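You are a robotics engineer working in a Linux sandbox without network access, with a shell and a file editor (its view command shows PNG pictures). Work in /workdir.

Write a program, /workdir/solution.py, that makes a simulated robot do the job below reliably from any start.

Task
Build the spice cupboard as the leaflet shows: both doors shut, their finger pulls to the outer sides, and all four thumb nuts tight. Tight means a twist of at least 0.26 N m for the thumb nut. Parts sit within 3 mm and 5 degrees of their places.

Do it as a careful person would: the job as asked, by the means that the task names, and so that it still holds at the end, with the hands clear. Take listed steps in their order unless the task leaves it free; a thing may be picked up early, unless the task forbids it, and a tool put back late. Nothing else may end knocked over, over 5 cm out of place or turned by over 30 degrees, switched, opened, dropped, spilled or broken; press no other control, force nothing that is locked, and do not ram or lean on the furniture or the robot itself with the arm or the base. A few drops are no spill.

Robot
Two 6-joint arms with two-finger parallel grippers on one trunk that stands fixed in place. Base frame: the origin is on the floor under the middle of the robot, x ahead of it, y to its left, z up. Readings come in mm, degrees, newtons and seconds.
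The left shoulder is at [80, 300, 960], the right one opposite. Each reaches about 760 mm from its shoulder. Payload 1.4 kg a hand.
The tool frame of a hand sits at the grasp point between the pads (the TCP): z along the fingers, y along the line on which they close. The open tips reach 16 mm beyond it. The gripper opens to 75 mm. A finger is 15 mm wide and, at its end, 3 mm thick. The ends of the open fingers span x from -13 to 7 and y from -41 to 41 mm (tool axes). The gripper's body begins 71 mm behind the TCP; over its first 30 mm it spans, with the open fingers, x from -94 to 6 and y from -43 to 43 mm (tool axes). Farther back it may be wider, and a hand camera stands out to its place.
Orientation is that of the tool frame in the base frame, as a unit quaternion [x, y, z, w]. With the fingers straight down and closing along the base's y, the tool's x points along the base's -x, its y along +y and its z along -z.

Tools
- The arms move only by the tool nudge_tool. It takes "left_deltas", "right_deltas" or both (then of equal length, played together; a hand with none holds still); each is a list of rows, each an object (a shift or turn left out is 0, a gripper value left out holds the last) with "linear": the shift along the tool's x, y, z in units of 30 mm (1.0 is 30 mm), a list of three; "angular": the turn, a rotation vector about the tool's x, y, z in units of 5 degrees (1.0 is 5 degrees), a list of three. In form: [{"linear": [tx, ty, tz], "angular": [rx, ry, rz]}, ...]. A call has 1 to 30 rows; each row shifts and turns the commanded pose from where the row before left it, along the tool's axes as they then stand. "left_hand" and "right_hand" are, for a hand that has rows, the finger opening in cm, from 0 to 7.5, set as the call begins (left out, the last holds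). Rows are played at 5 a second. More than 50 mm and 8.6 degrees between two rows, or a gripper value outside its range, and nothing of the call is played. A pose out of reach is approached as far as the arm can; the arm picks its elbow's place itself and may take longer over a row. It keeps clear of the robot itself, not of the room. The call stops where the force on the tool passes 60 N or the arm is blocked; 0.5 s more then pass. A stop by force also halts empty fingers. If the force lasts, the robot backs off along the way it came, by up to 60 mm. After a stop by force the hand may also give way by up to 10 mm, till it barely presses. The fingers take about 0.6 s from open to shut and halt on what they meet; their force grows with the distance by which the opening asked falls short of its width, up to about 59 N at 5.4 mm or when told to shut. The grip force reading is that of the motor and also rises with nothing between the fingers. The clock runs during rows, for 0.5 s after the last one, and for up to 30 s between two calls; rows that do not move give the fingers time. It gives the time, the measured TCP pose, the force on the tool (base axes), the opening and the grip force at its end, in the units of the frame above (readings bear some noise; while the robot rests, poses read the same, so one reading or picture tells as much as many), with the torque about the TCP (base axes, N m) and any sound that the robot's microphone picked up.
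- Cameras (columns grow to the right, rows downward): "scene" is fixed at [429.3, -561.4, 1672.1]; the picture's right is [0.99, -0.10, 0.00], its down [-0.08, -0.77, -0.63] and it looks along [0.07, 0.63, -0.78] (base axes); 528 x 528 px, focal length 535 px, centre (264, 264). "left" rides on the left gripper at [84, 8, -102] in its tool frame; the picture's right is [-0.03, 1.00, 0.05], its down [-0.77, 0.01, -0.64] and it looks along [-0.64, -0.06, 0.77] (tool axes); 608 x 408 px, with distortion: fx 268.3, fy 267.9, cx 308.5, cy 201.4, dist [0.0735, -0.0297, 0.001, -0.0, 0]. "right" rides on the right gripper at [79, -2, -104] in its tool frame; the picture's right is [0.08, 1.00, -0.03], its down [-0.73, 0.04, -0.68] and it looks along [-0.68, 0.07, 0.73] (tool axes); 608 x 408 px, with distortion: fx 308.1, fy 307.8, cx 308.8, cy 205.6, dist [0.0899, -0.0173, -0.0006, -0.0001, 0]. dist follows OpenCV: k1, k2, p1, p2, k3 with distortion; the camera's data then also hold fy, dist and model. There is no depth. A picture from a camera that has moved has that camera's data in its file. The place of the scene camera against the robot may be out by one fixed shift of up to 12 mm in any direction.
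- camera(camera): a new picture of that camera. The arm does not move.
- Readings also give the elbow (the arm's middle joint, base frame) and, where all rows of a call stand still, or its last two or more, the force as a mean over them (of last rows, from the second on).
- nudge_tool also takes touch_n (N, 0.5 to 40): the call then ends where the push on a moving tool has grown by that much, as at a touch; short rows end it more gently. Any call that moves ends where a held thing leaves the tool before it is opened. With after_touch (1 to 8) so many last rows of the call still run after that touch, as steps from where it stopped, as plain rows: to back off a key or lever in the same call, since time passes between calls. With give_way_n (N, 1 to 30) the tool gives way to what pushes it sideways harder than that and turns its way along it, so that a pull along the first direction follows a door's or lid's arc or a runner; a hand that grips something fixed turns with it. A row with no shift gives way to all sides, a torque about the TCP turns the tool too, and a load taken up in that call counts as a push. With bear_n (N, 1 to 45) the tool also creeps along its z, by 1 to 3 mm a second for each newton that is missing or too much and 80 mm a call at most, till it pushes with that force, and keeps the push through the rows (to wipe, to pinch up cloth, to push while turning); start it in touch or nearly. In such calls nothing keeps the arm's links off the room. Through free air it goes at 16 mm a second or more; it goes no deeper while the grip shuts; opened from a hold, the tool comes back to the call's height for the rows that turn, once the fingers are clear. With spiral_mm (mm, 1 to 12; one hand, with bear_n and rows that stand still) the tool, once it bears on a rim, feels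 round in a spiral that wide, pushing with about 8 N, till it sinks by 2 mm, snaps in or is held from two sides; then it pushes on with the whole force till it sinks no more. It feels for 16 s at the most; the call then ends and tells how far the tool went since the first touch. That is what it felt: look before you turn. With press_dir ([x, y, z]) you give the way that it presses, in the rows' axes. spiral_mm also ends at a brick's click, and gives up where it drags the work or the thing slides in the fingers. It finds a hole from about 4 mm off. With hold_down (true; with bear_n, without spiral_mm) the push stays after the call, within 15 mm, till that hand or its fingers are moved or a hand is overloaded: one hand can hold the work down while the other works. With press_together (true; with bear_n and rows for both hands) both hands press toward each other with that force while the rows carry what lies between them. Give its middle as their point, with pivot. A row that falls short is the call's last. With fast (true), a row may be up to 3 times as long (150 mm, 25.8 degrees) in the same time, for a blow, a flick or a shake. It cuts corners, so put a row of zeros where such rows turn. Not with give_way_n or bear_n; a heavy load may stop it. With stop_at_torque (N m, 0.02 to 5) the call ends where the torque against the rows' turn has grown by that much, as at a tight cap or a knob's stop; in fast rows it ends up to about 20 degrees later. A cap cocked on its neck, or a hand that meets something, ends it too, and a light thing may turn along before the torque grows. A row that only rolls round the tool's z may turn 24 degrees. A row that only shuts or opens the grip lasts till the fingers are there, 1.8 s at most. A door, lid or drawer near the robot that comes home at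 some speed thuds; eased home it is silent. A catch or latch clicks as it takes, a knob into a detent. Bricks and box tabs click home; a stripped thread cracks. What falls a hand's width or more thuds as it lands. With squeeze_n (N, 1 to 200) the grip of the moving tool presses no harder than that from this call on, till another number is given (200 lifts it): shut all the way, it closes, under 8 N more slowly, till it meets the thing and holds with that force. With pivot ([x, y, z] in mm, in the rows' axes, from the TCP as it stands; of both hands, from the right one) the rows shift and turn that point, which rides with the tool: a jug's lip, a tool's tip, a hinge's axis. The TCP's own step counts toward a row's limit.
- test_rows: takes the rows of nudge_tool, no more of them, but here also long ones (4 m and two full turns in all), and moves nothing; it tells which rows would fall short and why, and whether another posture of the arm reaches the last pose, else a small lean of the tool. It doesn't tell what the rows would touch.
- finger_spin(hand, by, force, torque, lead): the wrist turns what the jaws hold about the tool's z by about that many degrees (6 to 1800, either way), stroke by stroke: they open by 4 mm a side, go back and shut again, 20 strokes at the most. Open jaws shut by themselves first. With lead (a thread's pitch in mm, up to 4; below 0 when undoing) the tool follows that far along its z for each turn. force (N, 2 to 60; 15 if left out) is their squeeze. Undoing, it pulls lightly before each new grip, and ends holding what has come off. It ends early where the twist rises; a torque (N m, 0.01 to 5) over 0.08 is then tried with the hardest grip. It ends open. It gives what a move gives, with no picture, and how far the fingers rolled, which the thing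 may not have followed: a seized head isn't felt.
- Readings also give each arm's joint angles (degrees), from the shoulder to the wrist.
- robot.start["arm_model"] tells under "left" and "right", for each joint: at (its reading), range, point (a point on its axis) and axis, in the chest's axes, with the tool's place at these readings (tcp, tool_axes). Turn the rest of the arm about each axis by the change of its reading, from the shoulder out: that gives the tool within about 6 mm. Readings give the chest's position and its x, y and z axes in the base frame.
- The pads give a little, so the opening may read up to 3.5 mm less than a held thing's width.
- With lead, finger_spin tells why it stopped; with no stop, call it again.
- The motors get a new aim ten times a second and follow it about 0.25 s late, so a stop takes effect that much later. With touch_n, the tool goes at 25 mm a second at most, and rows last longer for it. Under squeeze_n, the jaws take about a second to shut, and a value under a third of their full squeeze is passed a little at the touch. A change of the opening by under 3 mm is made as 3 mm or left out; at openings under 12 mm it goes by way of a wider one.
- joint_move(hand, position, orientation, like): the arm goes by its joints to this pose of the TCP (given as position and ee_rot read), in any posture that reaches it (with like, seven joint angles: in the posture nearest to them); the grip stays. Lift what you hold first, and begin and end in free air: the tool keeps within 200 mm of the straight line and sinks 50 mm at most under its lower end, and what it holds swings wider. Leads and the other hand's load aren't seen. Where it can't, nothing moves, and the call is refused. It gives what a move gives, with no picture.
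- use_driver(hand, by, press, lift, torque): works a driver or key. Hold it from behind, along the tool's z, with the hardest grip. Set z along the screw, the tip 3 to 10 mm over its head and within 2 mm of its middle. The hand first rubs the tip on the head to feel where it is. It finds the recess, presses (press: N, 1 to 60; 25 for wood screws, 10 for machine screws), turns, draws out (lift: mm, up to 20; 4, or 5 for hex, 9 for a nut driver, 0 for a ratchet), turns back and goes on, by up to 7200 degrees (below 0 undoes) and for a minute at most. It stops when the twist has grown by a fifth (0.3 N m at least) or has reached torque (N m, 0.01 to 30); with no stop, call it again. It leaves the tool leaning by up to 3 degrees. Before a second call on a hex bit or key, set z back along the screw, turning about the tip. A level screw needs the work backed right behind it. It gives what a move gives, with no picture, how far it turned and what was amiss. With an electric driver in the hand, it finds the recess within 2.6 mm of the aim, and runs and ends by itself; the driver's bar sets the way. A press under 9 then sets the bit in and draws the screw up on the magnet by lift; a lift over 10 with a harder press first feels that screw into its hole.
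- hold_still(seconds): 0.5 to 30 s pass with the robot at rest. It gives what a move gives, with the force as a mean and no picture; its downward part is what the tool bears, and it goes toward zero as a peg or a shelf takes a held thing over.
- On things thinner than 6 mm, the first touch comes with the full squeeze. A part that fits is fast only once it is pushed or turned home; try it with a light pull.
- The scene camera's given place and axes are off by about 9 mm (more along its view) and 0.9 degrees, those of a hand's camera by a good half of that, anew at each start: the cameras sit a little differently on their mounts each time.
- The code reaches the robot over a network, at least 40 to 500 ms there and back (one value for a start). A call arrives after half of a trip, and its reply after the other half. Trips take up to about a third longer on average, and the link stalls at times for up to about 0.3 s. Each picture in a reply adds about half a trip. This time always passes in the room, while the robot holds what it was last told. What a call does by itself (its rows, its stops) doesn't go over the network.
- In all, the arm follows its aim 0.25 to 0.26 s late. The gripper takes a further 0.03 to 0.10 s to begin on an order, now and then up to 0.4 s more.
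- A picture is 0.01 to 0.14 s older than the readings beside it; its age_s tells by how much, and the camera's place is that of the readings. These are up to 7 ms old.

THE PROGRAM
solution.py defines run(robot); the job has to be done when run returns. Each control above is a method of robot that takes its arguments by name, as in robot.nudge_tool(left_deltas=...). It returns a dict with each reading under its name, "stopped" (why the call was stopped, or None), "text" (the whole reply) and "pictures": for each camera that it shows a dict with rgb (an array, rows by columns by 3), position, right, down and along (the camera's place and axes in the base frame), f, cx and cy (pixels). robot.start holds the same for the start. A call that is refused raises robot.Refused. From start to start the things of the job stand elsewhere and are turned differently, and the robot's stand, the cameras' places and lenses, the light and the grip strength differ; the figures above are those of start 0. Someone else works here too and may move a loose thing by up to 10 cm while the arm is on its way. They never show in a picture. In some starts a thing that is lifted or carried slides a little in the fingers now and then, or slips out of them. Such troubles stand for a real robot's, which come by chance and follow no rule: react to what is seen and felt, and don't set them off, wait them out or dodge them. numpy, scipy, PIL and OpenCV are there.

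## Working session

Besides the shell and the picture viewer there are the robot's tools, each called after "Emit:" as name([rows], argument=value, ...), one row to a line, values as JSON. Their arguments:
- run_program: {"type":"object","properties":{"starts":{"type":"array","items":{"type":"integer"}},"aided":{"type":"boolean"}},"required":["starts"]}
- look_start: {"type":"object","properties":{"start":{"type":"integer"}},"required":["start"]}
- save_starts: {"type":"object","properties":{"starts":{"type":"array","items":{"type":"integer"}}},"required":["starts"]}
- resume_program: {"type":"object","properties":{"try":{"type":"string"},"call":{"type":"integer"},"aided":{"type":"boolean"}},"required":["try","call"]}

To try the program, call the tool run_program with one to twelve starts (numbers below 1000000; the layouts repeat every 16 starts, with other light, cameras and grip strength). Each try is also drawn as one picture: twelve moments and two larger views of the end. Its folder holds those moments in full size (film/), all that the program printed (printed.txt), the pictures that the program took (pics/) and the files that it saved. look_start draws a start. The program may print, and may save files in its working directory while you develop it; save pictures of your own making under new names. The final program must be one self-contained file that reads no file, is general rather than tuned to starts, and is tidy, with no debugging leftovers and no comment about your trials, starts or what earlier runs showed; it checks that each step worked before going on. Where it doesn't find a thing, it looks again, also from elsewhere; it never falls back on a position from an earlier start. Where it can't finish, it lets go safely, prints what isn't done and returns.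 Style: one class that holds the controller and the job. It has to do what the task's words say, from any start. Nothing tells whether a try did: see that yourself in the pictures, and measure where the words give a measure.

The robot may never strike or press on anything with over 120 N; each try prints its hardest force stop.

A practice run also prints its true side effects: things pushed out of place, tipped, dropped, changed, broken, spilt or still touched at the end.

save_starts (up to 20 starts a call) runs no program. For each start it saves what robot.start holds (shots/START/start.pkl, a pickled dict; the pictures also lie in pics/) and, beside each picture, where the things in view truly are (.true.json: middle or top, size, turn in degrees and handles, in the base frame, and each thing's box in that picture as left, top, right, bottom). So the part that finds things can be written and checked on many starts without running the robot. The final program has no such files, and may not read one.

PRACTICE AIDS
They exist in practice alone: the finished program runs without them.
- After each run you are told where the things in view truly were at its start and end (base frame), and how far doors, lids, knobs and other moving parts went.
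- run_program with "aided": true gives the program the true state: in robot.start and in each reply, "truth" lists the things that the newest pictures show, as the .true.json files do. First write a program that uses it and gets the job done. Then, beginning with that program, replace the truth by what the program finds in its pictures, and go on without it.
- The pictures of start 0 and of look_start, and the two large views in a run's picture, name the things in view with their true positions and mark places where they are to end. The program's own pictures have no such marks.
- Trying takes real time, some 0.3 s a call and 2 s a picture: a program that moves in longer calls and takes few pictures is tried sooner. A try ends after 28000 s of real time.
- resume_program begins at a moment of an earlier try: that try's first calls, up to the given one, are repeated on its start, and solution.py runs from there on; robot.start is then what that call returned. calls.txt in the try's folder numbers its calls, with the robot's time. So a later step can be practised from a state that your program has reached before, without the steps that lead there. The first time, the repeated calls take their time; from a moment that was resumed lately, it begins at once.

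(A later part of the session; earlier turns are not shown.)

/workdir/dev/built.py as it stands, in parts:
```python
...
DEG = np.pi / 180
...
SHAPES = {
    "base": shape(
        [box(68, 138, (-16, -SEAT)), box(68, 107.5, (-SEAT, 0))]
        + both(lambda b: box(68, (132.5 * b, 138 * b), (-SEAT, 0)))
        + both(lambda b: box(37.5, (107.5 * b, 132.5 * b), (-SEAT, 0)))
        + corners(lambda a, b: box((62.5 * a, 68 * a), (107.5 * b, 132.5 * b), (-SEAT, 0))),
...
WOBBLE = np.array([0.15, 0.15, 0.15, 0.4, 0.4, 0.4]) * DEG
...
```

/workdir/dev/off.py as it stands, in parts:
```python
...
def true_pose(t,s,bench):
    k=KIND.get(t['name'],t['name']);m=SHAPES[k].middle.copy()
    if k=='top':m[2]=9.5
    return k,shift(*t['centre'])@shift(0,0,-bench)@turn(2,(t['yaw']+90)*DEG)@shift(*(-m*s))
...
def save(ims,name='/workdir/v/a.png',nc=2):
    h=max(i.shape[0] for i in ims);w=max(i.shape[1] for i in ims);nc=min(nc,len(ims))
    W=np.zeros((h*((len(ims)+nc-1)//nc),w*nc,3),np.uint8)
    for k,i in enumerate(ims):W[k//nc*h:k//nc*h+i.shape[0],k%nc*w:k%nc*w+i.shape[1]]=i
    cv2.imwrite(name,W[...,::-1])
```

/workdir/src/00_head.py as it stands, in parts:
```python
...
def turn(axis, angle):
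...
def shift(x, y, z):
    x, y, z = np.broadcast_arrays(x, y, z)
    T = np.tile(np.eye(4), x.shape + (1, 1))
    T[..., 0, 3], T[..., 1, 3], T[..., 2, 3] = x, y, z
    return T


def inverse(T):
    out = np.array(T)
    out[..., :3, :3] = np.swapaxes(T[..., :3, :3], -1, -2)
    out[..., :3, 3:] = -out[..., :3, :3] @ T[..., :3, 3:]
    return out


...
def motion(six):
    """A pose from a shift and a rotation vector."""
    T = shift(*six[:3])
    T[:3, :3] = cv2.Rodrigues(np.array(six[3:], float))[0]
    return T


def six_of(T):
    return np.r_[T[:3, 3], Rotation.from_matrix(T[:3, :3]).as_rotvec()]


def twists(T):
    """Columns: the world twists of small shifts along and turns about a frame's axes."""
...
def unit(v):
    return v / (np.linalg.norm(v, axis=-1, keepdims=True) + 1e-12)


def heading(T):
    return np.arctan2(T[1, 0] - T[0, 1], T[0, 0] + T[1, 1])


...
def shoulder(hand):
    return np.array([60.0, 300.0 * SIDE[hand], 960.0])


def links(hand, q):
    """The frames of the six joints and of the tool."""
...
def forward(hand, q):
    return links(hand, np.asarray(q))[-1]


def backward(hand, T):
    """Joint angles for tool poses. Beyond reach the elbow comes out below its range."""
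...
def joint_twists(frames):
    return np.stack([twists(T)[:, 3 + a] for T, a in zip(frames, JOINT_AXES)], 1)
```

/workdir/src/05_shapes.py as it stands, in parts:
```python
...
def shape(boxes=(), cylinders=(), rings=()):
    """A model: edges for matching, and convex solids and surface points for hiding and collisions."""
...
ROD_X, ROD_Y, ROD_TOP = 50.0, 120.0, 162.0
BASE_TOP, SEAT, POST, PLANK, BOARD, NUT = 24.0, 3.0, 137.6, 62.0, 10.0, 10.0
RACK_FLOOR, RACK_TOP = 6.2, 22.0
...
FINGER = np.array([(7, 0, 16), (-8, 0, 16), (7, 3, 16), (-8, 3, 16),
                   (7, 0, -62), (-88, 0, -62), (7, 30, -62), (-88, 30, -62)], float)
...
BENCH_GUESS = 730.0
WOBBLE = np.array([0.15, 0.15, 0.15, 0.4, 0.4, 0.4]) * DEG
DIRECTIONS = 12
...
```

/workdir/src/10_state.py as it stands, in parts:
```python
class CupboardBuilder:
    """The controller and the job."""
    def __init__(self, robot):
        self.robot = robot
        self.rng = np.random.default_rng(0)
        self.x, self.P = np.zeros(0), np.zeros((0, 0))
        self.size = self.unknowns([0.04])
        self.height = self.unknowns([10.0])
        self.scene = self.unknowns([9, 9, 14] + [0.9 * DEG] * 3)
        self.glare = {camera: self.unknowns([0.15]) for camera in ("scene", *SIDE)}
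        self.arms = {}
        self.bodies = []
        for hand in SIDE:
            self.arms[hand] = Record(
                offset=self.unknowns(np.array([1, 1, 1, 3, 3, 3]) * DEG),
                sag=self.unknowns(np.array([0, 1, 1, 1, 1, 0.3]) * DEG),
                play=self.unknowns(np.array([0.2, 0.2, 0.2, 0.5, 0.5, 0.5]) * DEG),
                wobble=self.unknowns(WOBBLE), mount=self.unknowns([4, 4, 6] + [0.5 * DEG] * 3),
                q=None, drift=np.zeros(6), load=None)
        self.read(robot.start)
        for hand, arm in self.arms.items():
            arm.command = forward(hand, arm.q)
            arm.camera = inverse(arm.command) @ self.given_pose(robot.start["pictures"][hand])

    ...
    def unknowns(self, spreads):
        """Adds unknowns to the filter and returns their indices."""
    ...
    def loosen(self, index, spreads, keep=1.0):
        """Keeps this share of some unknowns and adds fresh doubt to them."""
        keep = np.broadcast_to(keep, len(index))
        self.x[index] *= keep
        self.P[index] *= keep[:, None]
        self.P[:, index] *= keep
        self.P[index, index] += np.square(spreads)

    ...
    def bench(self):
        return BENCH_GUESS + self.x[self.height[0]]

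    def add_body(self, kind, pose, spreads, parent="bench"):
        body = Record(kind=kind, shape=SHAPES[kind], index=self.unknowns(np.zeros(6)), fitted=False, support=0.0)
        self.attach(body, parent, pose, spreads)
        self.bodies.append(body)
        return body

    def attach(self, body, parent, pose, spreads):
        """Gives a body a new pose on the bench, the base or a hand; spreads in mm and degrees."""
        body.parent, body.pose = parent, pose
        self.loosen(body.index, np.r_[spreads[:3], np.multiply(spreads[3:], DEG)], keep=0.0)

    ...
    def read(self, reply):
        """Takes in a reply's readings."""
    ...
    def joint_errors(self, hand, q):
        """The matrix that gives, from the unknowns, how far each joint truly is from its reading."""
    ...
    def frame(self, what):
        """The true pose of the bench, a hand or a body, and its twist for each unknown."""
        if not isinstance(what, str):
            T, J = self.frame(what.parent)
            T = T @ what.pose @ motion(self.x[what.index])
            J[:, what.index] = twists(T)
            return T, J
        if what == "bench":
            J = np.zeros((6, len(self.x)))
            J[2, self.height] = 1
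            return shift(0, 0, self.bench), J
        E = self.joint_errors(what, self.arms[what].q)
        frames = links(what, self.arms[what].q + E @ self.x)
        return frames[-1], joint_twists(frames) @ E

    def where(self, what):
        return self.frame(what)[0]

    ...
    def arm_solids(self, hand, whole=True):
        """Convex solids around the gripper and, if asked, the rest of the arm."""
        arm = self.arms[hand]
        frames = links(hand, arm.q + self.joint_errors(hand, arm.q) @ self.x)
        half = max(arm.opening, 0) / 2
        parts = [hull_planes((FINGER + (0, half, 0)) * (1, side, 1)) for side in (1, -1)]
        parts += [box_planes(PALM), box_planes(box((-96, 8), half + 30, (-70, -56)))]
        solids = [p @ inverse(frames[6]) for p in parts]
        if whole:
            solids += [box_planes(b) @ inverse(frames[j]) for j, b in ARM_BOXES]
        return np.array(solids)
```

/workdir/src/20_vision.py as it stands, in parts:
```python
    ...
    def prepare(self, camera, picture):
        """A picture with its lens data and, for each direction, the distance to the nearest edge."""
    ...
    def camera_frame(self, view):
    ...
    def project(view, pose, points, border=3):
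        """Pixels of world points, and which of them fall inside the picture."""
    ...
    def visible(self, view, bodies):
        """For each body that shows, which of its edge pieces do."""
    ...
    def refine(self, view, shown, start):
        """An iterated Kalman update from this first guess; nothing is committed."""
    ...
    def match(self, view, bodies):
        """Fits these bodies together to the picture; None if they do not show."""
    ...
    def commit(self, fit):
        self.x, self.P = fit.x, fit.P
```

View /workdir/v/a.png

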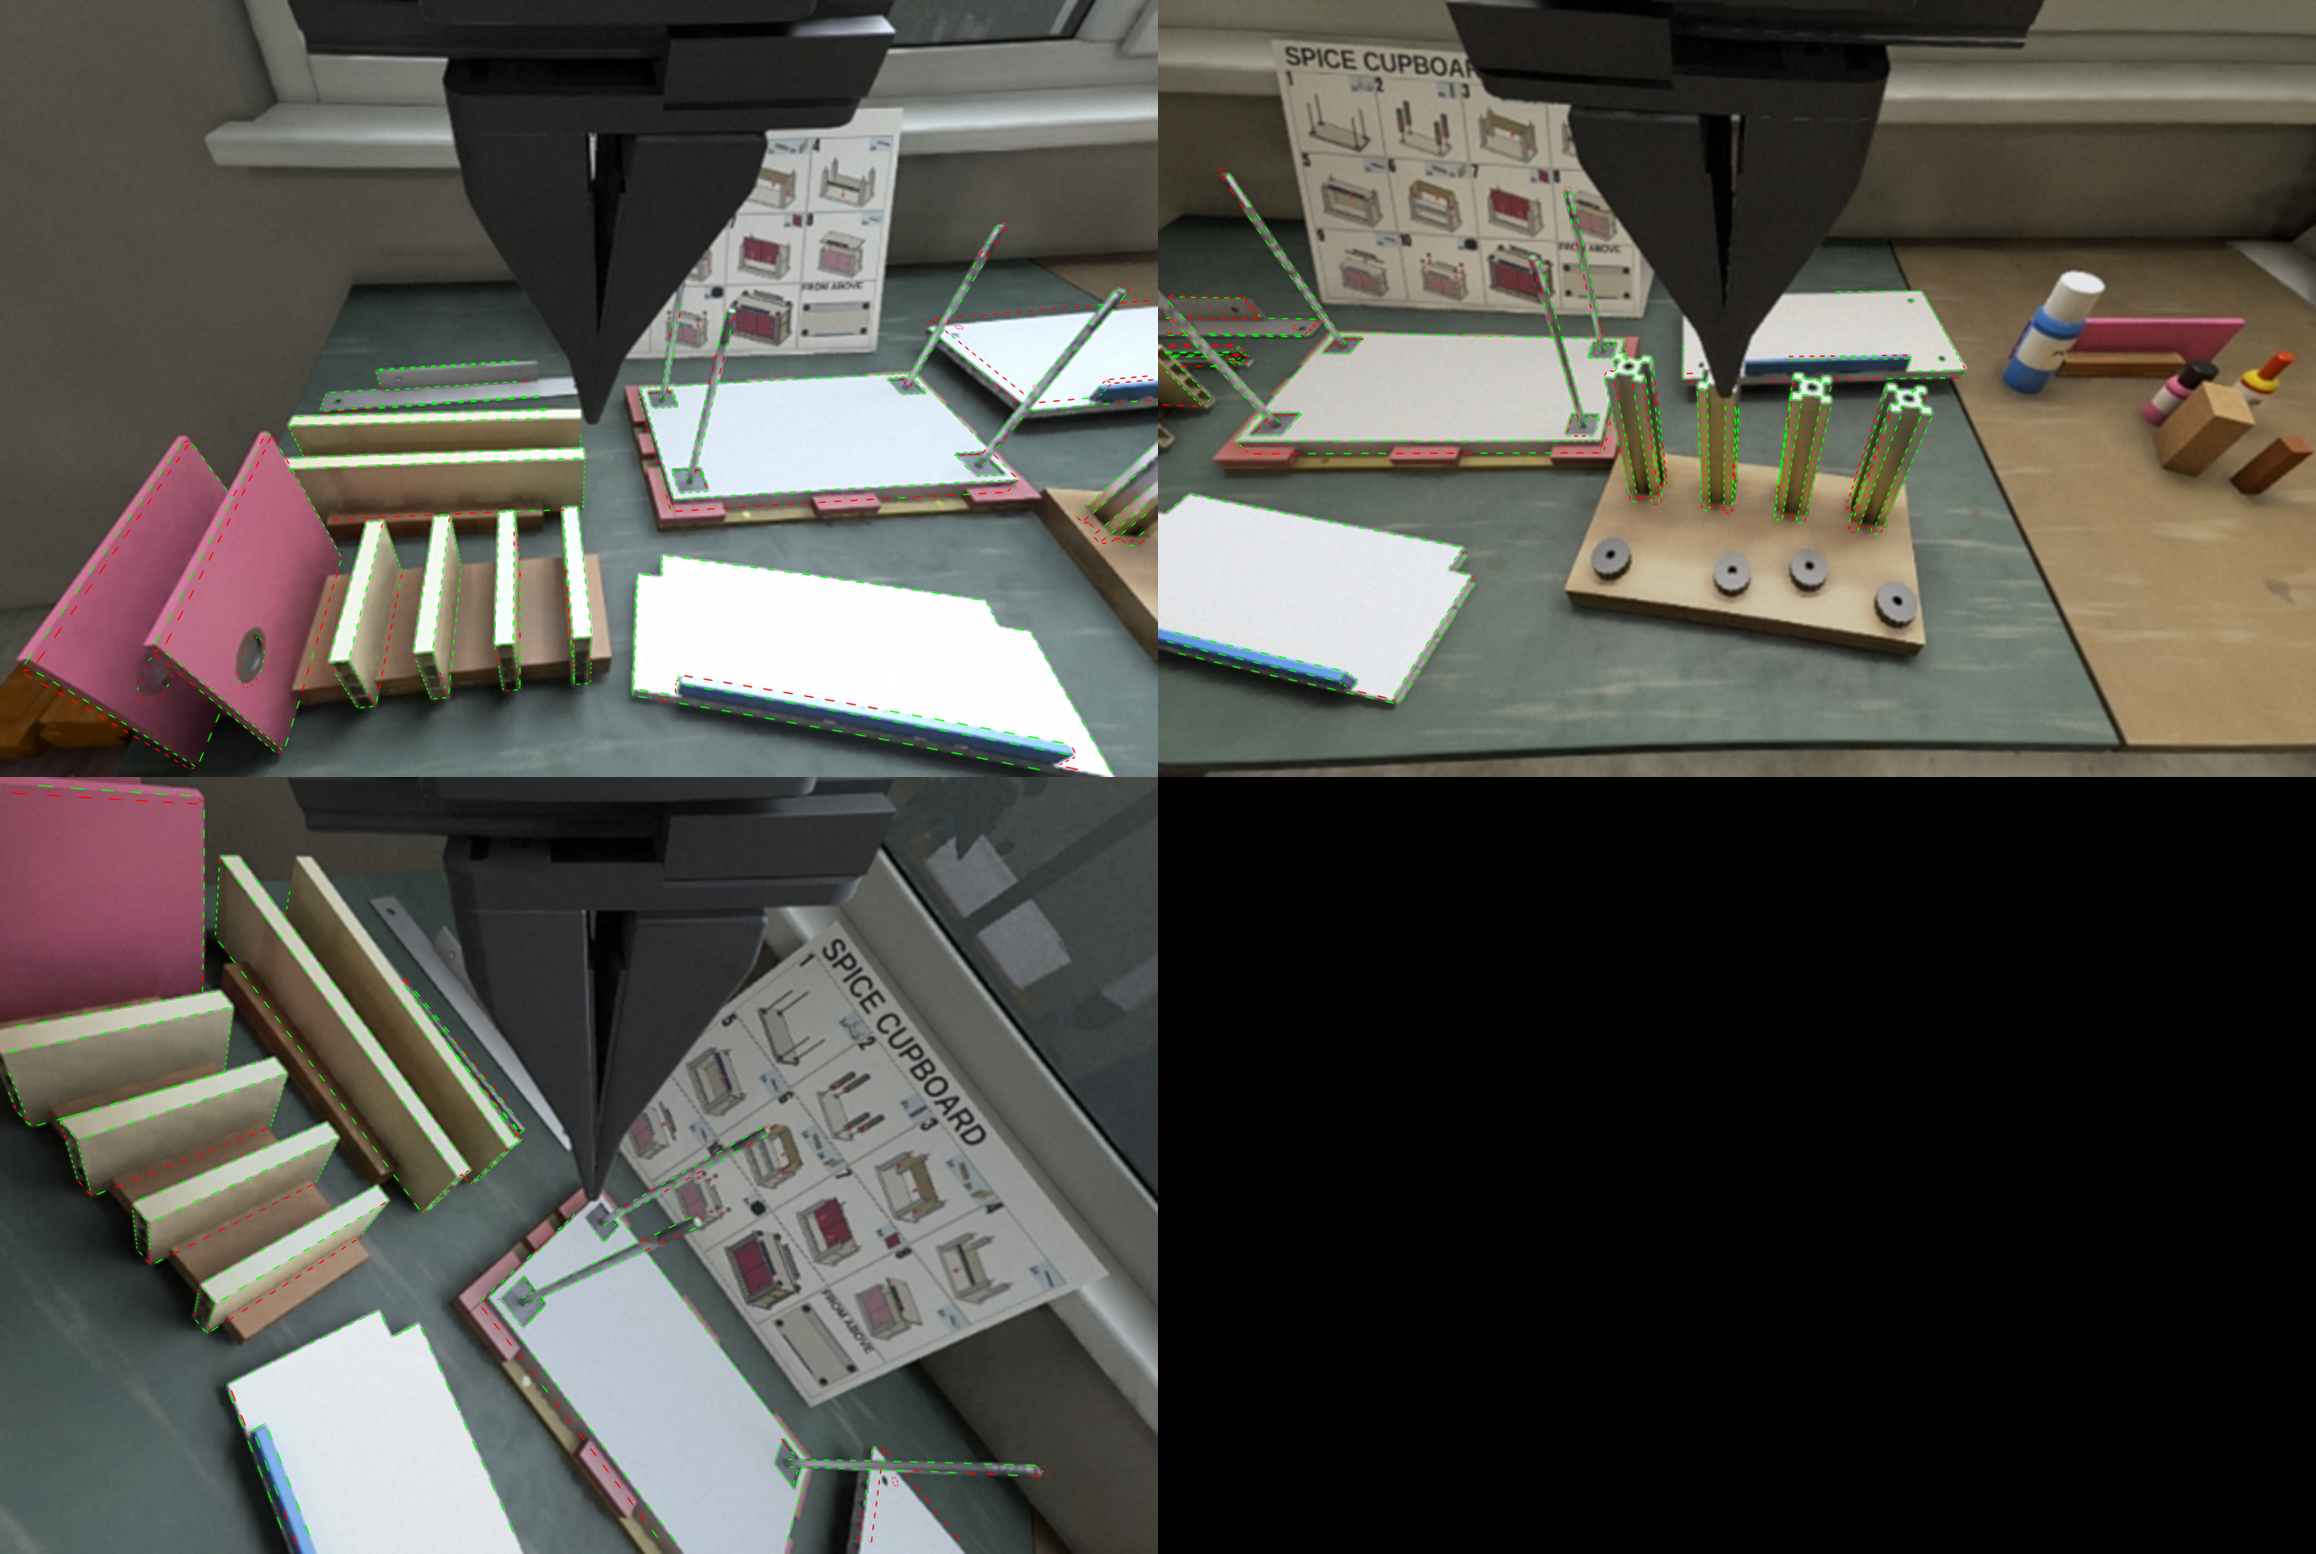

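View /workdir/start0/pics/000_scene.png

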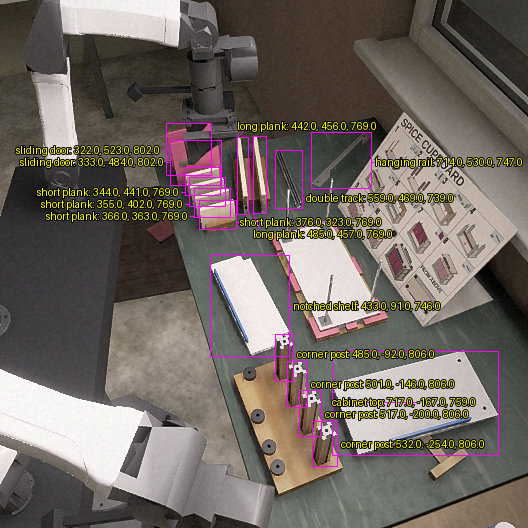

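```bash
cd /workdir && cat > t5.py <<'E'
import sys;sys.path.insert(0,'dev')
from off import *
def load(run):
    D=[pickle.load(open(f,'rb')) for f in sorted(glob.glob(f'runs/{run}/p*.pkl'))]
    st=dict(D[0]['r']);st['pictures']={'left':D[0]['pic'],'right':D[3]['pic']}
    for k in D[3]['r']:
        if k.startswith('right_'):st[k]=D[3]['r'][k]
    c=CupboardBuilder(Record(start=st))
    c.x[c.size]=.0465;c.x[c.height]=-4.7;c.P[0,0]=.001**2;c.P[1,1]=.4**2
    for t in D[6]['truth']:
        k,T=true_pose(t,c.scale,c.bench);c.add_body(k,T,[4,1,.3,.2,3,.5] if k=='door' else [2,2,5,4,4,1] if k=='top' else [1,1,.5,.2,.5,.5])
    c.add_body('base',shift(569,21,24.6)@turn(2,3.5*DEG),[3,3,2,.1,.1,1])
    return c,D
if __name__=='__main__':
  for run in sys.argv[1:]:
    c,D=load(run);out=[]
    for p in (0,1):
      for i,d in enumerate(D):
        if i in(0,1,3,4):continue
        c.read(d['r']);v=c.prepare(d['cam'],d['pic'])
        if p==0 and i in(2,5):
            c.commit(c.match(v,[b for b in c.bodies if b.kind not in('door','top')]))
            for b in c.bodies:
                if b.kind==('door' if i==2 else 'top'):
                    f=c.match(v,[b]);c.commit(f);print(b.kind,f.quality)
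            continue
        f=c.match(v,c.bodies)
        if f and f.quality>.4:c.commit(f)
        else:print('bad',i);continue
        if p:out.append((i,c.x.copy(),c.camera_frame(v)[0],f.quality,{h:a.drift.copy() for h,a in c.arms.items()}))
    pickle.dump(out,open(f'v/{run}.pkl','wb'))
    print(run,np.mean([o[3] for o in out]),c.scale,c.bench)
    for b in c.bodies:
        if b.kind in('base','top','door'):print(b.kind,c.where(b)[:3,3],c.x[b.index][3:]/DEG)
    for h,a in c.arms.items():print(c.x[a.offset]/DEG,c.x[a.sag]/DEG,c.x[a.play]/DEG,c.x[a.mount]*[1,1,1,57,57,57],np.std([o[1][a.wobble] for o in out if D[o[0]]['cam']==h],0)/DEG)
E
(python t5.py 007_start6 007_start38 > v/o1 &  python t5.py 007_start22 > v/o2; wait; cat v/o1 v/o2)
```

```text
door 0.9155134076127025
door 0.8210373656959027
top 0.8631274818714436
007_start6 0.8224139373011689 1.0431275887068014 723.1496663184535
top [ 678.26 -325.17  740.89] [-0.03  0.85 -0.19]
door [396.96 462.62 730.41] [0.82 2.8  0.15]
door [399.36 418.8  730.26] [0.81 2.83 0.13]
base [572.63  20.82 748.29] [0.05 0.73 0.03]
[-0.08 -0.63  0.8  -2.26 -0.19 -0.86] [ 0.    0.91 -0.79  0.41  0.63  0.  ] [ 0.09 -0.03  0.03  0.05  0.06  0.02] [ 3.02 -1.74 -5.41 -0.01  0.27  0.11] [0.11 0.07 0.08 0.1  0.08 0.1 ]
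[ 0.16  0.11 -0.15 -1.33 -0.14 -0.01] [ 0.    0.81 -0.53  0.52  0.24  0.  ] [ 0.08  0.   -0.01  0.03  0.11  0.02] [-2.41  1.29 -6.78  0.09 -0.2  -0.04] [0.09 0.11 0.07 0.08 0.08 0.1 ]
door 0.7073927078504768
door 0.6913533931854933
top 0.7284716389883107
007_start38 0.7999331872938302 1.0433885131119593 723.3796851068822
top [ 678.11 -324.72  740.97] [ 0.02  0.84 -0.17]
door [396.71 462.83 730.8 ] [0.75 2.88 0.09]
door [399.05 419.29 730.52] [0.75 2.78 0.13]
base [572.38  21.27 748.45] [0.13 0.77 0.08]
[-0.04 -0.56  1.1  -2.22 -0.21 -0.32] [ 0.    0.74 -1.19  0.53  0.61  0.  ] [ 0.11 -0.02  0.04  0.06  0.08  0.03] [-0.15 -1.59 -5.68  0.2  -0.67 -0.42] [0.11 0.07 0.08 0.1  0.09 0.1 ]
[ 0.23 -0.03 -0.06 -1.29 -0.16 -0.13] [ 0.    0.98 -0.68  0.62  0.33  0.  ] [ 0.11 -0.   -0.   -0.    0.1   0.04] [ 2.73 -1.71  3.65 -0.14 -0.02 -0.21] [0.1  0.11 0.06 0.12 0.13 0.11]
door 0.7794362068553214
door 0.8711744179192185
top 0.7822426300157587
007_start22 0.8386905681973804 1.0423884559964072 723.4144120748208
top [ 678.06 -323.88  741.39] [ 0.02  0.88 -0.15]
door [396.33 463.1  730.54] [0.68 2.82 0.18]
door [398.58 419.55 730.56] [0.77 2.72 0.18]
base [572.16  21.7  748.72] [0.09 0.71 0.11]
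[-0.   -0.73  1.02 -2.24 -0.2  -0.54] [ 0.    0.93 -0.93  0.44  0.6   0.  ] [ 0.1  -0.03  0.04  0.02  0.07  0.04] [-2.85 -1.4  -8.84  0.16 -0.53 -0.26] [0.11 0.08 0.1  0.1  0.07 0.11]
[ 0.2   0.05 -0.03 -1.23 -0.16  0.51] [ 0.    0.92 -0.82  0.55  0.14  0.  ] [ 0.08  0.   -0.   -0.    0.1   0.06] [-1.96  2.7  -8.39  0.14 -0.18 -0.08] [0.11 0.1  0.07 0.08 0.12 0.13]
```

```bash
cd /workdir && cat > t6.py <<'E'
from t5 import *
built.WOBBLE[:]=np.array([1,1,1,1.5,1,1])*DEG
from collections import defaultdict
N=defaultdict(lambda:[np.zeros((4,4)),np.zeros(4),0,0])
for run in sys.argv[1:]:
    c,D=load(run);out=[];old={o[0]:o for o in pickle.load(open(f'v/{run}.pkl','rb'))}
    for b in c.bodies:
        if b.kind=='door':c.x[b.index[4]]=2.8*DEG
        if b.kind=='top':b.pose=shift(674.4,-325,16.6)@turn(2,heading(b.pose));c.attach(b,'bench',b.pose,[1,1,1,.2,.2,.5])
    fix=None;poses={}
    for p in (0,1):
      for i,d in enumerate(D):
        if i not in old or i==6:continue
        c.read(d['r']);v=c.prepare(d['cam'],d['pic'])
        a=c.arms[d['cam']];c.loosen(a.wobble,built.WOBBLE,0)
        for k in('offset','sag','play','mount'):ix=getattr(a,k);c.loosen(ix,np.zeros(6),0);c.x[ix]=old[max(old)][1][ix]
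        b=c.bodies[-1];x=c.x;c.x=old[i][1];To=c.where(b);c.x=x
        C=poses.get(i,c.where(b)@inverse(To)@old[i][2])
        q=backward(d['cam'],C@inverse(a.camera@motion(c.x[a.mount])))
        c.x[a.wobble]=q-a.q-c.joint_errors(d['cam'],a.q)@c.x
        sh=c.visible(v,c.bodies);f=c.refine(v,sh,0*c.x)
        if f.quality<.6:f=c.match(v,c.bodies)
        if f.quality<.6:print('bad',i);continue
        c.commit(f);C,J=c.camera_frame(v);poses[i]=C
        if p:
            out.append((i,C,J@c.P@J.T,a.q.copy(),a.drift.copy(),d['cam']))
            k0=0
            for body,which in f.shown:
                n=len(which);sl=slice(k0,k0+n);k0+=n
                H=(f.edges.normal[sl,None]@f.edges.A[sl][:,:,body.index[:3]])[:,0]*c.scale
                rows=body.shape.edges[which];L=body.shape.labels[which]
                eye=(inverse(c.where(body))@C)[:3,3]
                for l in np.unique(L):
                    m=L==l;allr=body.shape.edges[body.shape.labels==l]
                    rad=unit(rows[m,:3]-allr[:,:3].mean(0)) if np.ptp(allr[:,3:6],axis=0).max()>.5 else unit(np.cross(rows[m,3:6],rows[m,:3]-eye))*np.sign(rows[m,7:])
                    h=np.c_[H[m],(H[m]*rad).sum(1)];w=f.weight[sl][m];o=f.offset[sl][m];e=N[body.kind,l]
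                    e[0]+=h.T@(h*w[:,None]);e[1]+=h.T@(w*o);e[2]+=m.sum();e[3]+=(abs(o)<.8).sum()
    pickle.dump((out,[(b.kind,c.where(b)) for b in c.bodies],c.scale,c.bench),open(f'v/{run}_cams.pkl','wb'))
    print(run,c.scale,c.bench,[c.x[g] for g in c.glare.values()])
    for b in c.bodies:
        if b.kind in('base','top'):print(b.kind,c.where(b)[:3,3],c.x[b.index][3:]/DEG)
pickle.dump(dict(N),open(f'v/N_{run}.pkl','wb'))
E
(python t6.py 007_start6 > v/o1 &  python t6.py 007_start22 > v/o2; wait; cat v/o1 v/o2)
cat > t7.py <<'E'
import sys;sys.path.insert(0,'dev')
from off import *
Ns=[pickle.load(open(f,'rb')) for f in glob.glob('v/N_*.pkl')]
for k in sorted(Ns[0]):
    if k[0] not in sys.argv[1:]:continue
    e=[sum(N[k][i] for N in Ns if k in N) for i in range(4)]
    r=SHAPES[k[0]].edges[SHAPES[k[0]].labels==k[1]]
    C=np.linalg.inv(e[0]+np.eye(4)*2);d=C@e[1]
    if e[2]>60 and (abs(d).max()>.3 or e[3]/e[2]<.6):print(k[0],'o' if np.ptp(r[:,3:6],axis=0).max()>.5 else 'xyz'[abs(r[0,3:6]).argmax()],r[:,:3].mean(0).round(1),d.round(1),'%.2f'%(e[3]/e[2]))
E
python t7.py base post 'long plank' 'short plank' door top rail shelf track
```

```text
007_start6 1.042757579769575 725.2488131344137 [array([0.]), array([0.14]), array([0.16])]
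top [ 674.09 -324.91  746.3 ] [-0.13  0.12 -0.17]
base [568.27  20.96 752.36] [0.   0.02 0.05]
007_start22 1.0430246320895544 725.0949050271264 [array([0.]), array([0.12]), array([0.19])]
top [ 674.15 -324.64  745.95] [-0.05  0.16 -0.16]
base [568.19  21.25 752.14] [0.05 0.03 0.09]
base x [  -0. -138.  -16.] [0.  0.1 0.1 0. ] 0.46
base x [ -0. 138. -16.] [-0. -0.  0.  0.] 0.28
base y [-68.  -0. -16.] [ 0.2  0.  -0.8  0. ] 0.50
base z [ -68.  -138.    -9.5] [ 0.1 -0.4  0.   0. ] 0.59
base z [-68.  138.   -9.5] [-0.1  0.3  0.   0. ] 0.44
base z [  68.  -138.    -9.5] [ 0.3  0.3 -0.   0. ] 0.59
base z [ 68.  138.   -9.5] [ 0.2 -0.3 -0.   0. ] 0.46
base x [   0.  -107.5   -3. ] [0.  0.2 0.3 0. ] 0.67
base x [  0.  107.5  -3. ] [-0.  -0.1 -0.4  0. ] 0.71
base x [  0.  132.5  -3. ] [-0.   0.4 -0.3  0. ] 0.45
base y [ 68.  135.2   0. ] [-0.2 -0.   0.4  0. ] 0.92
base x [   0.  -132.5   -3. ] [ 0.  -0.2 -0.8  0. ] 0.58
base y [  68.  -135.2    0. ] [-0.3  0.   0.4  0. ] 0.98
base y [-37.5 120.   -3. ] [ 0.3  0.  -0.6  0. ] 0.56
base y [ -37.5 -120.    -3. ] [ 0.3 -0.  -0.8  0. ] 0.61
base y [ 62.5 120.   -3. ] [ 1.   0.  -1.4  0. ] 0.46
base y [ 68. 120.   0.] [-0.3 -0.   0.5  0. ] 0.95
base y [  62.5 -120.    -3. ] [ 1.3 -0.  -1.8  0. ] 0.51
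base y [  68. -120.    0.] [-0.4  0.   0.5  0. ] 0.98
base y [-62.5 120.   -3. ] [0.1 0.  0.9 0. ] 1.00
base y [ -62.5 -120.    -3. ] [0.1 0.  0.4 0. ] 1.00
base o [ 50. 120. 162.] [ 0.1 -0.2 -0.2  0. ] 0.29
base z [  50.  -120.    79.5] [0.1 0.3 0.  0.3] 0.78
base o [  50. -120.  162.] [ 0.2  0.1 -0.3  0. ] 0.27
base o [-50. 120. 162.] [-0.  -0.  -0.1 -0. ] 0.29
base o [ -50. -120.  162.] [ 0.   0.  -0.1 -0. ] 0.30
door x [ 0.  58.8  0. ] [0.  0.1 0.2 0. ] 0.59
door x [  0.   58.8 130.4] [-0.   0.1 -0.   0. ] 0.58
door y [-2.  0.  0.] [ 0.3 -0.  -0.6  0. ] 0.44
door y [  2.    0.  130.3] [ 0.1  0.  -0.6  0. ] 0.48
door z [ -2.  -58.8  65.2] [-0.5 -0.3 -0.   0. ] 0.49
door z [  2.  -58.8  65.2] [ 0.1  0.2 -0.   0. ] 0.29
door z [ 2.  58.8 65.2] [-0.8  0.1  0.   0. ] 0.55
door o [ 2. 38. 65.] [-0.1  0.   0.   0.1] 0.19
door o [-2. 38. 65.] [ 0.  -0.2 -0.3  0. ] 0.38
long plank y [-5.  0.  0.] [ 0.1 -0.   0.2  0. ] 0.49
long plank y [5. 0. 0.] [-0.   0.  -0.2  0. ] 0.44
post x [ 0. -7.  0.] [ 0.  -0.1  0.1  0. ] 0.20
post x [0. 7. 0.] [0.  0.  0.3 0. ] 0.33
post y [7. 0. 0.] [ 0.1 -0.  -0.1  0. ] 0.43
post x [8.8 5.7 0. ] [ 0.   0.1 -0.   0. ] 0.28
post x [  8.8   5.7 137.6] [-0.   0.1 -0.4  0. ] 0.88
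post x [ 8.8 12.   0. ] [ 0.  -0.1  0.2  0. ] 0.29
post y [12.   8.8  0. ] [-0.2 -0.  -0.1  0. ] 0.30
post x [  8.8 -12.    0. ] [ 0.   0.1 -0.1  0. ] 0.22
post y [12.  -8.8  0. ] [-0.1 -0.  -0.   0. ] 0.25
post x [-8.8 12.   0. ] [ 0.  -0.   0.1  0. ] 0.30
post y [-12.    8.8   0. ] [ 0.2  0.  -0.1  0. ] 0.37
post x [ -8.8 -12.    0. ] [ 0.  -0.1 -0.1  0. ] 0.28
post y [-12.   -8.8   0. ] [ 0.1 -0.   0.2  0. ] 0.50
post y [-5.7 -8.8  0. ] [-0.  -0.   0.1  0. ] 0.38
rail x [   0. -134.    0.] [-0.  -0.2  1.4  0. ] 0.93
rail x [   0. -134.    2.] [-0.  -0.2 -0.4  0. ] 0.98
rail y [-13.5   0.    0. ] [ 0.3 -0.   1.1  0. ] 0.66
rail y [-13.5   0.    2. ] [ 0.1  0.  -0.3  0. ] 0.98
rail z [  13.5 -134.     1. ] [-0.5  0.1  0.   0. ] 0.70
rail x [12.5 80.  28. ] [-0.  -0.3 -0.4  0. ] 0.93
rail y [11.5  0.   2. ] [-0.6  0.   0.   0. ] 0.82
rail y [11.5  0.  28. ] [ 1.3 -0.  -0.4  0. ] 0.91
rail y [13.5  0.  28. ] [-0.4  0.  -0.6  0. ] 0.96
rail z [ 11.5 -80.   15. ] [-0.4 -0.2  0.   0. ] 0.87
rail z [11.5 80.  15. ] [-0.6 -0.1  0.   0. ] 0.85
rail z [ 13.5 -80.   15. ] [-1.  0.  0.  0.] 0.61
rail o [ -0. 120.   2.] [-0.7 -0.  -0.2  0.1] 0.83
rail o [  -0. -120.    2.] [-0.8 -0.1 -0.5  0. ] 0.83
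shelf x [ -0. 125.   0.] [ 0.  -0.1  0.3  0. ] 0.85
shelf y [-37.5   0.   10. ] [-0.4 -0.  -0.1  0. ] 0.99
shelf x [  46.2 -107.5    0. ] [0.  0.2 0.3 0. ] 0.83
shelf x [ 46.2 107.5   0. ] [ 0.  -0.1  0.6  0. ] 0.79
shelf y [55.  0.  0.] [-0.2  0.   0.6  0. ] 0.87
shelf x [ -35. -100.   26.] [ 0.   0.2 -0.6  0. ] 0.90
shelf x [-35. 100.  26.] [-0.  -0.1 -0.8  0. ] 0.95
shelf y [-37.5   0.   26. ] [ 0.5 -0.  -0.1  0. ] 0.87
shelf y [-32.5   0.   26. ] [-0.   0.  -0.6  0. ] 0.88
shelf z [ -37.5 -100.    18. ] [0.3 0.1 0.  0. ] 0.72
shelf z [-37.5 100.   18. ] [ 0.4 -0.2  0.   0. ] 0.78
shelf z [ -32.5 -100.    18. ] [-0.   0.4  0.   0. ] 0.81
short plank x [  0.  -42.5   0. ] [-0.   0.1 -0.3  0. ] 0.84
short plank y [-5.  0.  0.] [ 0.2  0.  -0.2  0. ] 0.52
short plank y [5. 0. 0.] [-0.1  0.  -0.2  0. ] 0.39
top y [-68.  -0.  10.] [-0.6 -0.   0.3  0. ] 0.97
top y [68. -0. 10.] [-0.4 -0.   0.4  0. ] 1.00
top z [-68. 138.   5.] [-0.5 -0.   0.   0. ] 0.65
top x [-65.5 -80.   26. ] [ 0.   0.  -0.7  0. ] 0.94
top x [-65.5  80.   10. ] [-0.  -0.4  0.6  0. ] 0.94
top x [-65.5  80.   26. ] [ 0.  -0.2  0.3  0. ] 0.68
top y [-68.   0.  26.] [ 0.6 -0.   0.8  0. ] 0.21
top y [-63.   0.  26.] [ 1.1 -0.  -0.7  0. ] 0.78
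top z [-68. -80.  18.] [ 1.1  0.1 -0.   0. ] 0.50
top z [-68.  80.  18.] [ 0.6 -0.1 -0.   0. ] 0.32
top z [-63.  80.  18.] [ 1.  -0.3 -0.   0. ] 0.91
track y [-8.3  0.   0. ] [ 0.4 -0.  -0.3  0. ] 0.58
track z [  -8.3 -107.5    1. ] [-0.  -0.1 -0.   0. ] 0.58
track z [   8.3 -107.5    1. ] [-0.1  0.1  0.   0. ] 0.58
track y [-0.6  0.   2. ] [-0.2  0.   0.8  0. ] 0.84
track y [-0.6  0.  10. ] [ 0.2 -0.  -0.4  0. ] 0.57
track z [  -0.6 -107.5    6. ] [ 0.2 -0.4  0.   0. ] 0.87
track z [   0.6 -107.5    6. ] [-0.4 -0.3 -0.   0. ] 0.83
track y [-8.3  0.  12. ] [ 0.1  0.  -0.6  0. ] 0.88
track x [   0.  -112.5    0. ] [0.  0.3 0.8 0. ] 0.78
track x [   0.  -112.5    2. ] [ 0.   0.1 -0.6  0. ] 0.95
track y [  -5. -110.    0.] [ 0.4  0.  -0.4  0. ] 0.38
track y [  -5. -110.    2.] [ 0.3 -0.   0.4  0. ] 0.87
track z [  -5.  -107.5    1. ] [ 0.2  0.1 -0.   0. ] 0.41
track z [   5.  -112.5    1. ] [-0.6  0.3 -0.   0. ] 0.75
```

```bash
cd /workdir && cat > t8.py <<'E'
from t5 import *
from scipy.optimize import least_squares
for run in ('007_start6','007_start22'):
  c,D=load(run);out=pickle.load(open(f'v/{run}_cams.pkl','rb'))[0]
  for h in SIDE:
    O=[o for o in out if o[5]==h];X=c.arms[h].camera
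    def lever(q):
        frames=links(h,q);weight=(frames[-1]@[-CRANK,0,-105,1])[:3]
        return np.array([np.cross(weight-T[:3,3],-UP)@T[:3,a] for T,a in zip(frames,JOINT_AXES)])
    L=[lever(o[3]) for o in O]
    def res(p,pri,raw=False):
        p=p*pri;r=[]
        for o,l in zip(O,L):
            q=o[3]+p[:6]+p[6:12]*l/[1,500,400,150,100,50]+p[12:18]*np.clip(l/5-o[4],-1,1)+p[30:36]*(o[3]-[0,.3,1.5,.7,0,0])+p[36:42]*o[4]
            S=shift(*shoulder(h));T=S@motion(p[24:30])@inverse(S)@forward(h,q)@X@motion(p[18:24])
            r.append(np.r_[o[1][:3,3]-T[:3,3],six_of(inverse(T@inverse(X))@o[1]@inverse(X))[3:]/DEG])
        return np.array(r) if raw else np.r_[(np.array(r)/[.3,.3,.3,.04,.04,.04]).ravel(),p/(pri+1e-15)]
    base=np.r_[[2*DEG]*6,[1*DEG]*6,[.3*DEG]*6,5,5,8,[.6*DEG]*3]
    for name,st,g,dr in [('plain',[0]*6,0,0),('stand',[5,5,5,DEG,DEG,0],0,0),('gain',[0]*6,.02,0),('both',[5,5,5,DEG,DEG,0],.02,0),('all',[5,5,5,DEG,DEG,0],.02,.2*DEG)]:
        pri=np.r_[base,st,[g]*6,[dr]*6]
        f=least_squares(res,np.zeros(42),args=(pri,),loss='soft_l1',max_nfev=15);p=f.x*pri
        print(run,h,name,'cost %.0f'%f.cost,res(f.x,pri,1).std(0))
        if name in('all',):print('   off',p[:6]/DEG,'sag',p[6:12]/DEG,'play',p[12:18]/DEG,'\n   mount',p[18:21],p[21:24]/DEG,'stand',p[24:27],p[27:30]/DEG,'gain%',p[30:36]*100,'dr',p[36:]/DEG)
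E
python t8.py
```

```text
007_start6 left plain cost 1469 [2.14 3.24 1.66 0.18 0.2  0.17]
007_start6 left stand cost 257 [0.46 0.71 0.43 0.05 0.09 0.1 ]
007_start6 left gain cost 1314 [1.56 2.79 1.94 0.22 0.25 0.14]
007_start6 left both cost 256 [0.45 0.72 0.44 0.05 0.09 0.1 ]
007_start6 left all cost 254 [0.45 0.72 0.43 0.05 0.09 0.1 ]
   off [ 0.12  0.01  0.09 -2.49 -0.23 -1.01] sag [0.   0.36 0.21 0.23 0.14 0.  ] play [0.08 0.   0.   0.1  0.07 0.02] 
   mount [ 3.25 -2.68 -4.21] [-0.02  0.27  0.19] stand [-9.39 -0.78  0.31] [-0.1  -0.64 -0.  ] gain% [-0.    0.17 -0.15 -0.19 -0.36 -0.03] dr [-0.03 -0.   -0.   -0.01  0.   -0.01]
007_start6 right plain cost 1325 [1.83 2.74 1.43 0.23 0.22 0.2 ]
007_start6 right stand cost 213 [0.41 0.52 0.37 0.06 0.07 0.08]
007_start6 right gain cost 1208 [1.34 2.4  1.56 0.28 0.23 0.15]
007_start6 right both cost 210 [0.41 0.52 0.38 0.06 0.07 0.08]
007_start6 right all cost 206 [0.41 0.52 0.39 0.06 0.07 0.08]
   off [ 0.    0.46 -0.03 -1.72  0.04  0.08] sag [ 0.    0.6  -0.3   0.55  0.9   0.  ] play [ 0.06  0.01 -0.    0.07  0.06  0.03] 
   mount [-2.49  0.84 -6.2 ] [ 0.11 -0.21 -0.06] stand [-7.61  0.5  -0.2 ] [-0.07 -0.91  0.  ] gain% [ 0.05  0.15  0.09  0.11  0.35 -0.03] dr [-0.03 -0.01  0.01 -0.   -0.02 -0.01]
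007_start22 left plain cost 1321 [1.95 2.82 1.57 0.21 0.19 0.15]
007_start22 left stand cost 196 [0.33 0.52 0.42 0.05 0.08 0.06]
007_start22 left gain cost 1177 [1.34 2.44 1.83 0.24 0.21 0.12]
007_start22 left both cost 192 [0.33 0.53 0.4  0.05 0.08 0.06]
007_start22 left all cost 235 [0.38 0.63 0.43 0.06 0.08 0.07]
   off [ 0.14 -0.06  0.11 -1.96 -0.23 -0.72] sag [-0.    0.13  0.08 -0.01  0.1   0.  ] play [ 0.09 -0.    0.    0.    0.07  0.02] 
   mount [-2.78 -1.82 -8.24] [ 0.18 -0.51 -0.19] stand [-8.13 -1.   -1.89] [-0.07 -0.59 -0.  ] gain% [ 0.05  0.52 -0.21 -0.57 -0.35  0.01] dr [-0.04 -0.02  0.01  0.   -0.02 -0.01]
007_start22 right plain cost 1444 [2.51 2.6  1.57 0.32 0.24 0.19]
007_start22 right stand cost 336 [0.56 1.31 0.89 0.18 0.1  0.11]
007_start22 right gain cost 1329 [1.96 2.45 1.68 0.32 0.22 0.17]
007_start22 right both cost 323 [0.58 1.3  0.88 0.18 0.1  0.1 ]
007_start22 right all cost 315 [0.58 1.3  0.86 0.17 0.09 0.1 ]
   off [-0.01  0.31  0.18 -2.02  0.07  0.61] sag [ 0.    1.18 -0.66  1.    1.29 -0.  ] play [0.08 0.01 0.   0.03 0.08 0.03] 
   mount [-2.29  2.06 -7.74] [ 0.18 -0.2  -0.15] stand [-8.61  0.22  0.66] [ 0.02 -1.   -0.  ] gain% [-0.15 -0.12  0.31  0.44  0.56 -0.01] dr [-0.03 -0.03 -0.01  0.01 -0.03 -0.01]
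```

```bash
cd /workdir && python - <<'E'
import re
p='src/10_state.py';s=open(p).read()
s=s.replace("self.height = self.unknowns([10.0])","self.level = self.unknowns([0, 0, 10, 0.9 * DEG, 0.9 * DEG, 0])")
s=s.replace("self.scene = self.unknowns([9, 9, 14] + [0.9 * DEG] * 3)","self.scene = self.unknowns([14, 14, 16] + [1.0 * DEG] * 3)")
s=s.replace("""                offset=self.unknowns(np.array([1, 1, 1, 3, 3, 3]) * DEG),
                sag=self.unknowns(np.array([0, 1, 1, 1, 1, 0.3]) * DEG),
                play=self.unknowns(np.array([0.2, 0.2, 0.2, 0.5, 0.5, 0.5]) * DEG),
                wobble=self.unknowns(WOBBLE), mount=self.unknowns([4, 4, 6] + [0.5 * DEG] * 3),
""","""                stand=self.unknowns([3, 3, 3, 0.4 * DEG, 0.4 * DEG, 0]),
                offset=self.unknowns(np.array([0.6, 0.6, 0.6, 2.5, 2.5, 2.5]) * DEG),
                sag=self.unknowns(np.array([0, 0.5, 0.4, 0.5, 0.5, 0.1]) * DEG),
                play=self.unknowns(np.array([0.1, 0.05, 0.05, 0.1, 0.1, 0.1]) * DEG),
                wobble=self.unknowns(WOBBLE), mount=self.unknowns([3.5, 3.5, 7] + [0.4 * DEG] * 3),
""")
s=s.replace("self.x[self.height[0]]","self.x[self.level[2]]")
s=s.replace("""            J = np.zeros((6, len(self.x)))
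            J[2, self.height] = 1
            return shift(0, 0, self.bench), J
        E = self.joint_errors(what, self.arms[what].q)
        frames = links(what, self.arms[what].q + E @ self.x)
        return frames[-1], joint_twists(frames) @ E
""","""            T, J = shift(500, 0, BENCH_GUESS) @ motion(self.x[self.level]), np.zeros((6, len(self.x)))
            J[:, self.level] = twists(T)
            return T @ shift(-500, 0, 0), J
        frames, E = self.true_links(what, self.arms[what].q)
        J = joint_twists(frames) @ E
        J[:, self.arms[what].stand] = twists(shift(*shoulder(what)))
        return frames[-1], J

    def true_links(self, hand, q):
        E, foot = self.joint_errors(hand, q), shift(*shoulder(hand))
        return foot @ motion(self.x[self.arms[hand].stand]) @ inverse(foot) @ links(hand, q + E @ self.x), E
""")
s=s.replace("frames = links(hand, arm.q + self.joint_errors(hand, arm.q) @ self.x)","frames = self.true_links(hand, arm.q)[0]")
open(p,'w').write(s)
p='src/05_shapes.py';s=open(p).read()
s=s.replace("np.array([0.15, 0.15, 0.15, 0.4, 0.4, 0.4])","np.array([0.06, 0.05, 0.05, 0.1, 0.1, 0.1])").replace("NUT = 24.0,","NUT = 26.0,")
open(p,'w').write(s)
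s=open('t5.py').read()
s=s.replace("c.x[c.size]=.0465;c.x[c.height]=-4.7;c.P[0,0]=.001**2;c.P[1,1]=.4**2","c.x[c.size]=.044;c.x[c.level[2]]=-4.7;c.P[0,0]=.002**2;c.loosen(c.level,[8,8,4,.01,.01,.0])").replace("569,21,24.6","568,21,27.1").replace("c.x[a.offset]/DEG","c.x[a.stand]*[1,1,1,57,57,57],c.x[a.offset]/DEG").replace("c.scale,c.bench)\n    for b","c.scale,c.x[c.level]*[1,1,1,57,57,57])\n    for b")
open('t5.py','w').write(s)
E
(python t5.py 007_start6 007_start38 > v/o1 &  python t5.py 007_start22 > v/o2; wait; cat v/o1 v/o2 | grep -v '^door\|^top')
cat > t9.py <<'E'
from t5 import *
ims=[]
for run,i in [('007_start6',0),('007_start22',4)]:
    c,D=load(run);c.x=pickle.load(open(f'v/{run}.pkl','rb'))[-1][1]
    d=D[i];c.read(d['r']);v=c.prepare(d['cam'],d['pic']);h=d['cam']
    z=3;im=cv2.resize(255*(v.rgb/255)**.5,None,fx=z,fy=z,interpolation=cv2.INTER_CUBIC).clip(0,255).astype(np.uint8)
    C=inverse(c.where(h))@c.camera_frame(v)[0];print(C[:3,3],c.arms[h].opening)
    for s in(1,-1):
        P=np.r_[FINGER[:4],[(7,0,zz) for zz in(0,-20,-40,-60)]]
        for p in c.project(v,C,(P+(0,c.arms[h].opening/2,0))*(1,s,1))[0]:cv2.circle(im,tuple(int(a) for a in ((p+.5)*z-.5)*16),24,(255,0,0),-1,cv2.LINE_AA,4)
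    ims.append(im[::-1,::-1][:250*z,60*z:550*z])
save(ims,nc=1)
E
python t9.py
```

```text
007_start6 0.8282157507383353 1.0426263657898613 [  5.38   0.46 -10.12   0.14   0.72   0.  ]
base [573.79  21.5  746.65] [-0.08 -0.07  0.08]
[-1.45 -0.79  0.62 -0.    0.03  0.  ] [ 0.14 -0.25  0.53 -2.64 -0.22 -1.06] [ 0.    0.66 -0.33  0.47  0.43  0.  ] [ 0.11 -0.    0.    0.09  0.06  0.02] [ 3.01 -2.4  -4.38 -0.01  0.32  0.14] [0.06 0.03 0.01 0.05 0.05 0.04]
[ 0.21  0.68 -0.28  0.03 -0.3   0.  ] [ 0.01  0.5  -0.   -1.79  0.05  0.12] [ 0.    0.57 -0.22  0.48  0.57 -0.  ] [ 0.08  0.   -0.    0.11  0.09  0.03] [-2.46  0.71 -5.87  0.11 -0.2  -0.05] [0.05 0.02 0.02 0.04 0.05 0.05]
007_start38 0.8005690735409642 1.0434663084821836 [  5.95   0.63 -10.05   0.16   0.63   0.  ]
base [574.23  21.92 746.57] [0.   0.01 0.12]
[-1.43 -0.46  0.43 -0.01 -0.04  0.  ] [ 0.14 -0.15  0.57 -2.58 -0.21 -0.54] [ 0.    0.53 -0.38  0.56  0.58 -0.  ] [ 0.11 -0.    0.    0.04  0.07  0.04] [-0.32 -2.4  -4.53  0.23 -0.6  -0.42] [0.05 0.03 0.02 0.04 0.05 0.05]
[-0.06  0.5   0.2   0.02 -0.37  0.  ] [ 0.05  0.4  -0.09 -1.86  0.04  0.11] [ 0.    0.77 -0.02  0.47  0.8   0.  ] [ 0.09  0.   -0.    0.05  0.06  0.03] [ 3.09 -2.82  4.7  -0.1  -0.11 -0.15] [0.05 0.03 0.02 0.04 0.05 0.05]
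007_start22 0.839471044363265 1.0425093093283422 [ 5.9   0.4  -8.66  0.08  0.53  0.  ]
base [574.07  21.76 748.09] [ 0.01 -0.01  0.12]
[-1.62 -0.5   0.71 -0.06 -0.1   0.  ] [ 0.15 -0.27  0.57 -2.61 -0.22 -0.77] [ 0.    0.65 -0.33  0.5   0.47 -0.  ] [ 0.11 -0.    0.    0.03  0.06  0.04] [-3.01 -2.23 -7.53  0.15 -0.44 -0.24] [0.03 0.03 0.01 0.04 0.05 0.03]
[-0.1   0.73  0.13  0.05 -0.51  0.  ] [-0.02  0.47 -0.21 -1.7   0.05  0.72] [ 0.    0.73 -0.03  0.51  0.77  0.  ] [ 0.1   0.   -0.    0.04  0.08  0.05] [-1.96  1.93 -7.61  0.17 -0.27 -0.06] [0.05 0.02 0.02 0.04 0.04 0.05]
[  83.79    6.53 -103.36] 75.1
[  88.73  -14.25 -113.3 ] 40.0
```

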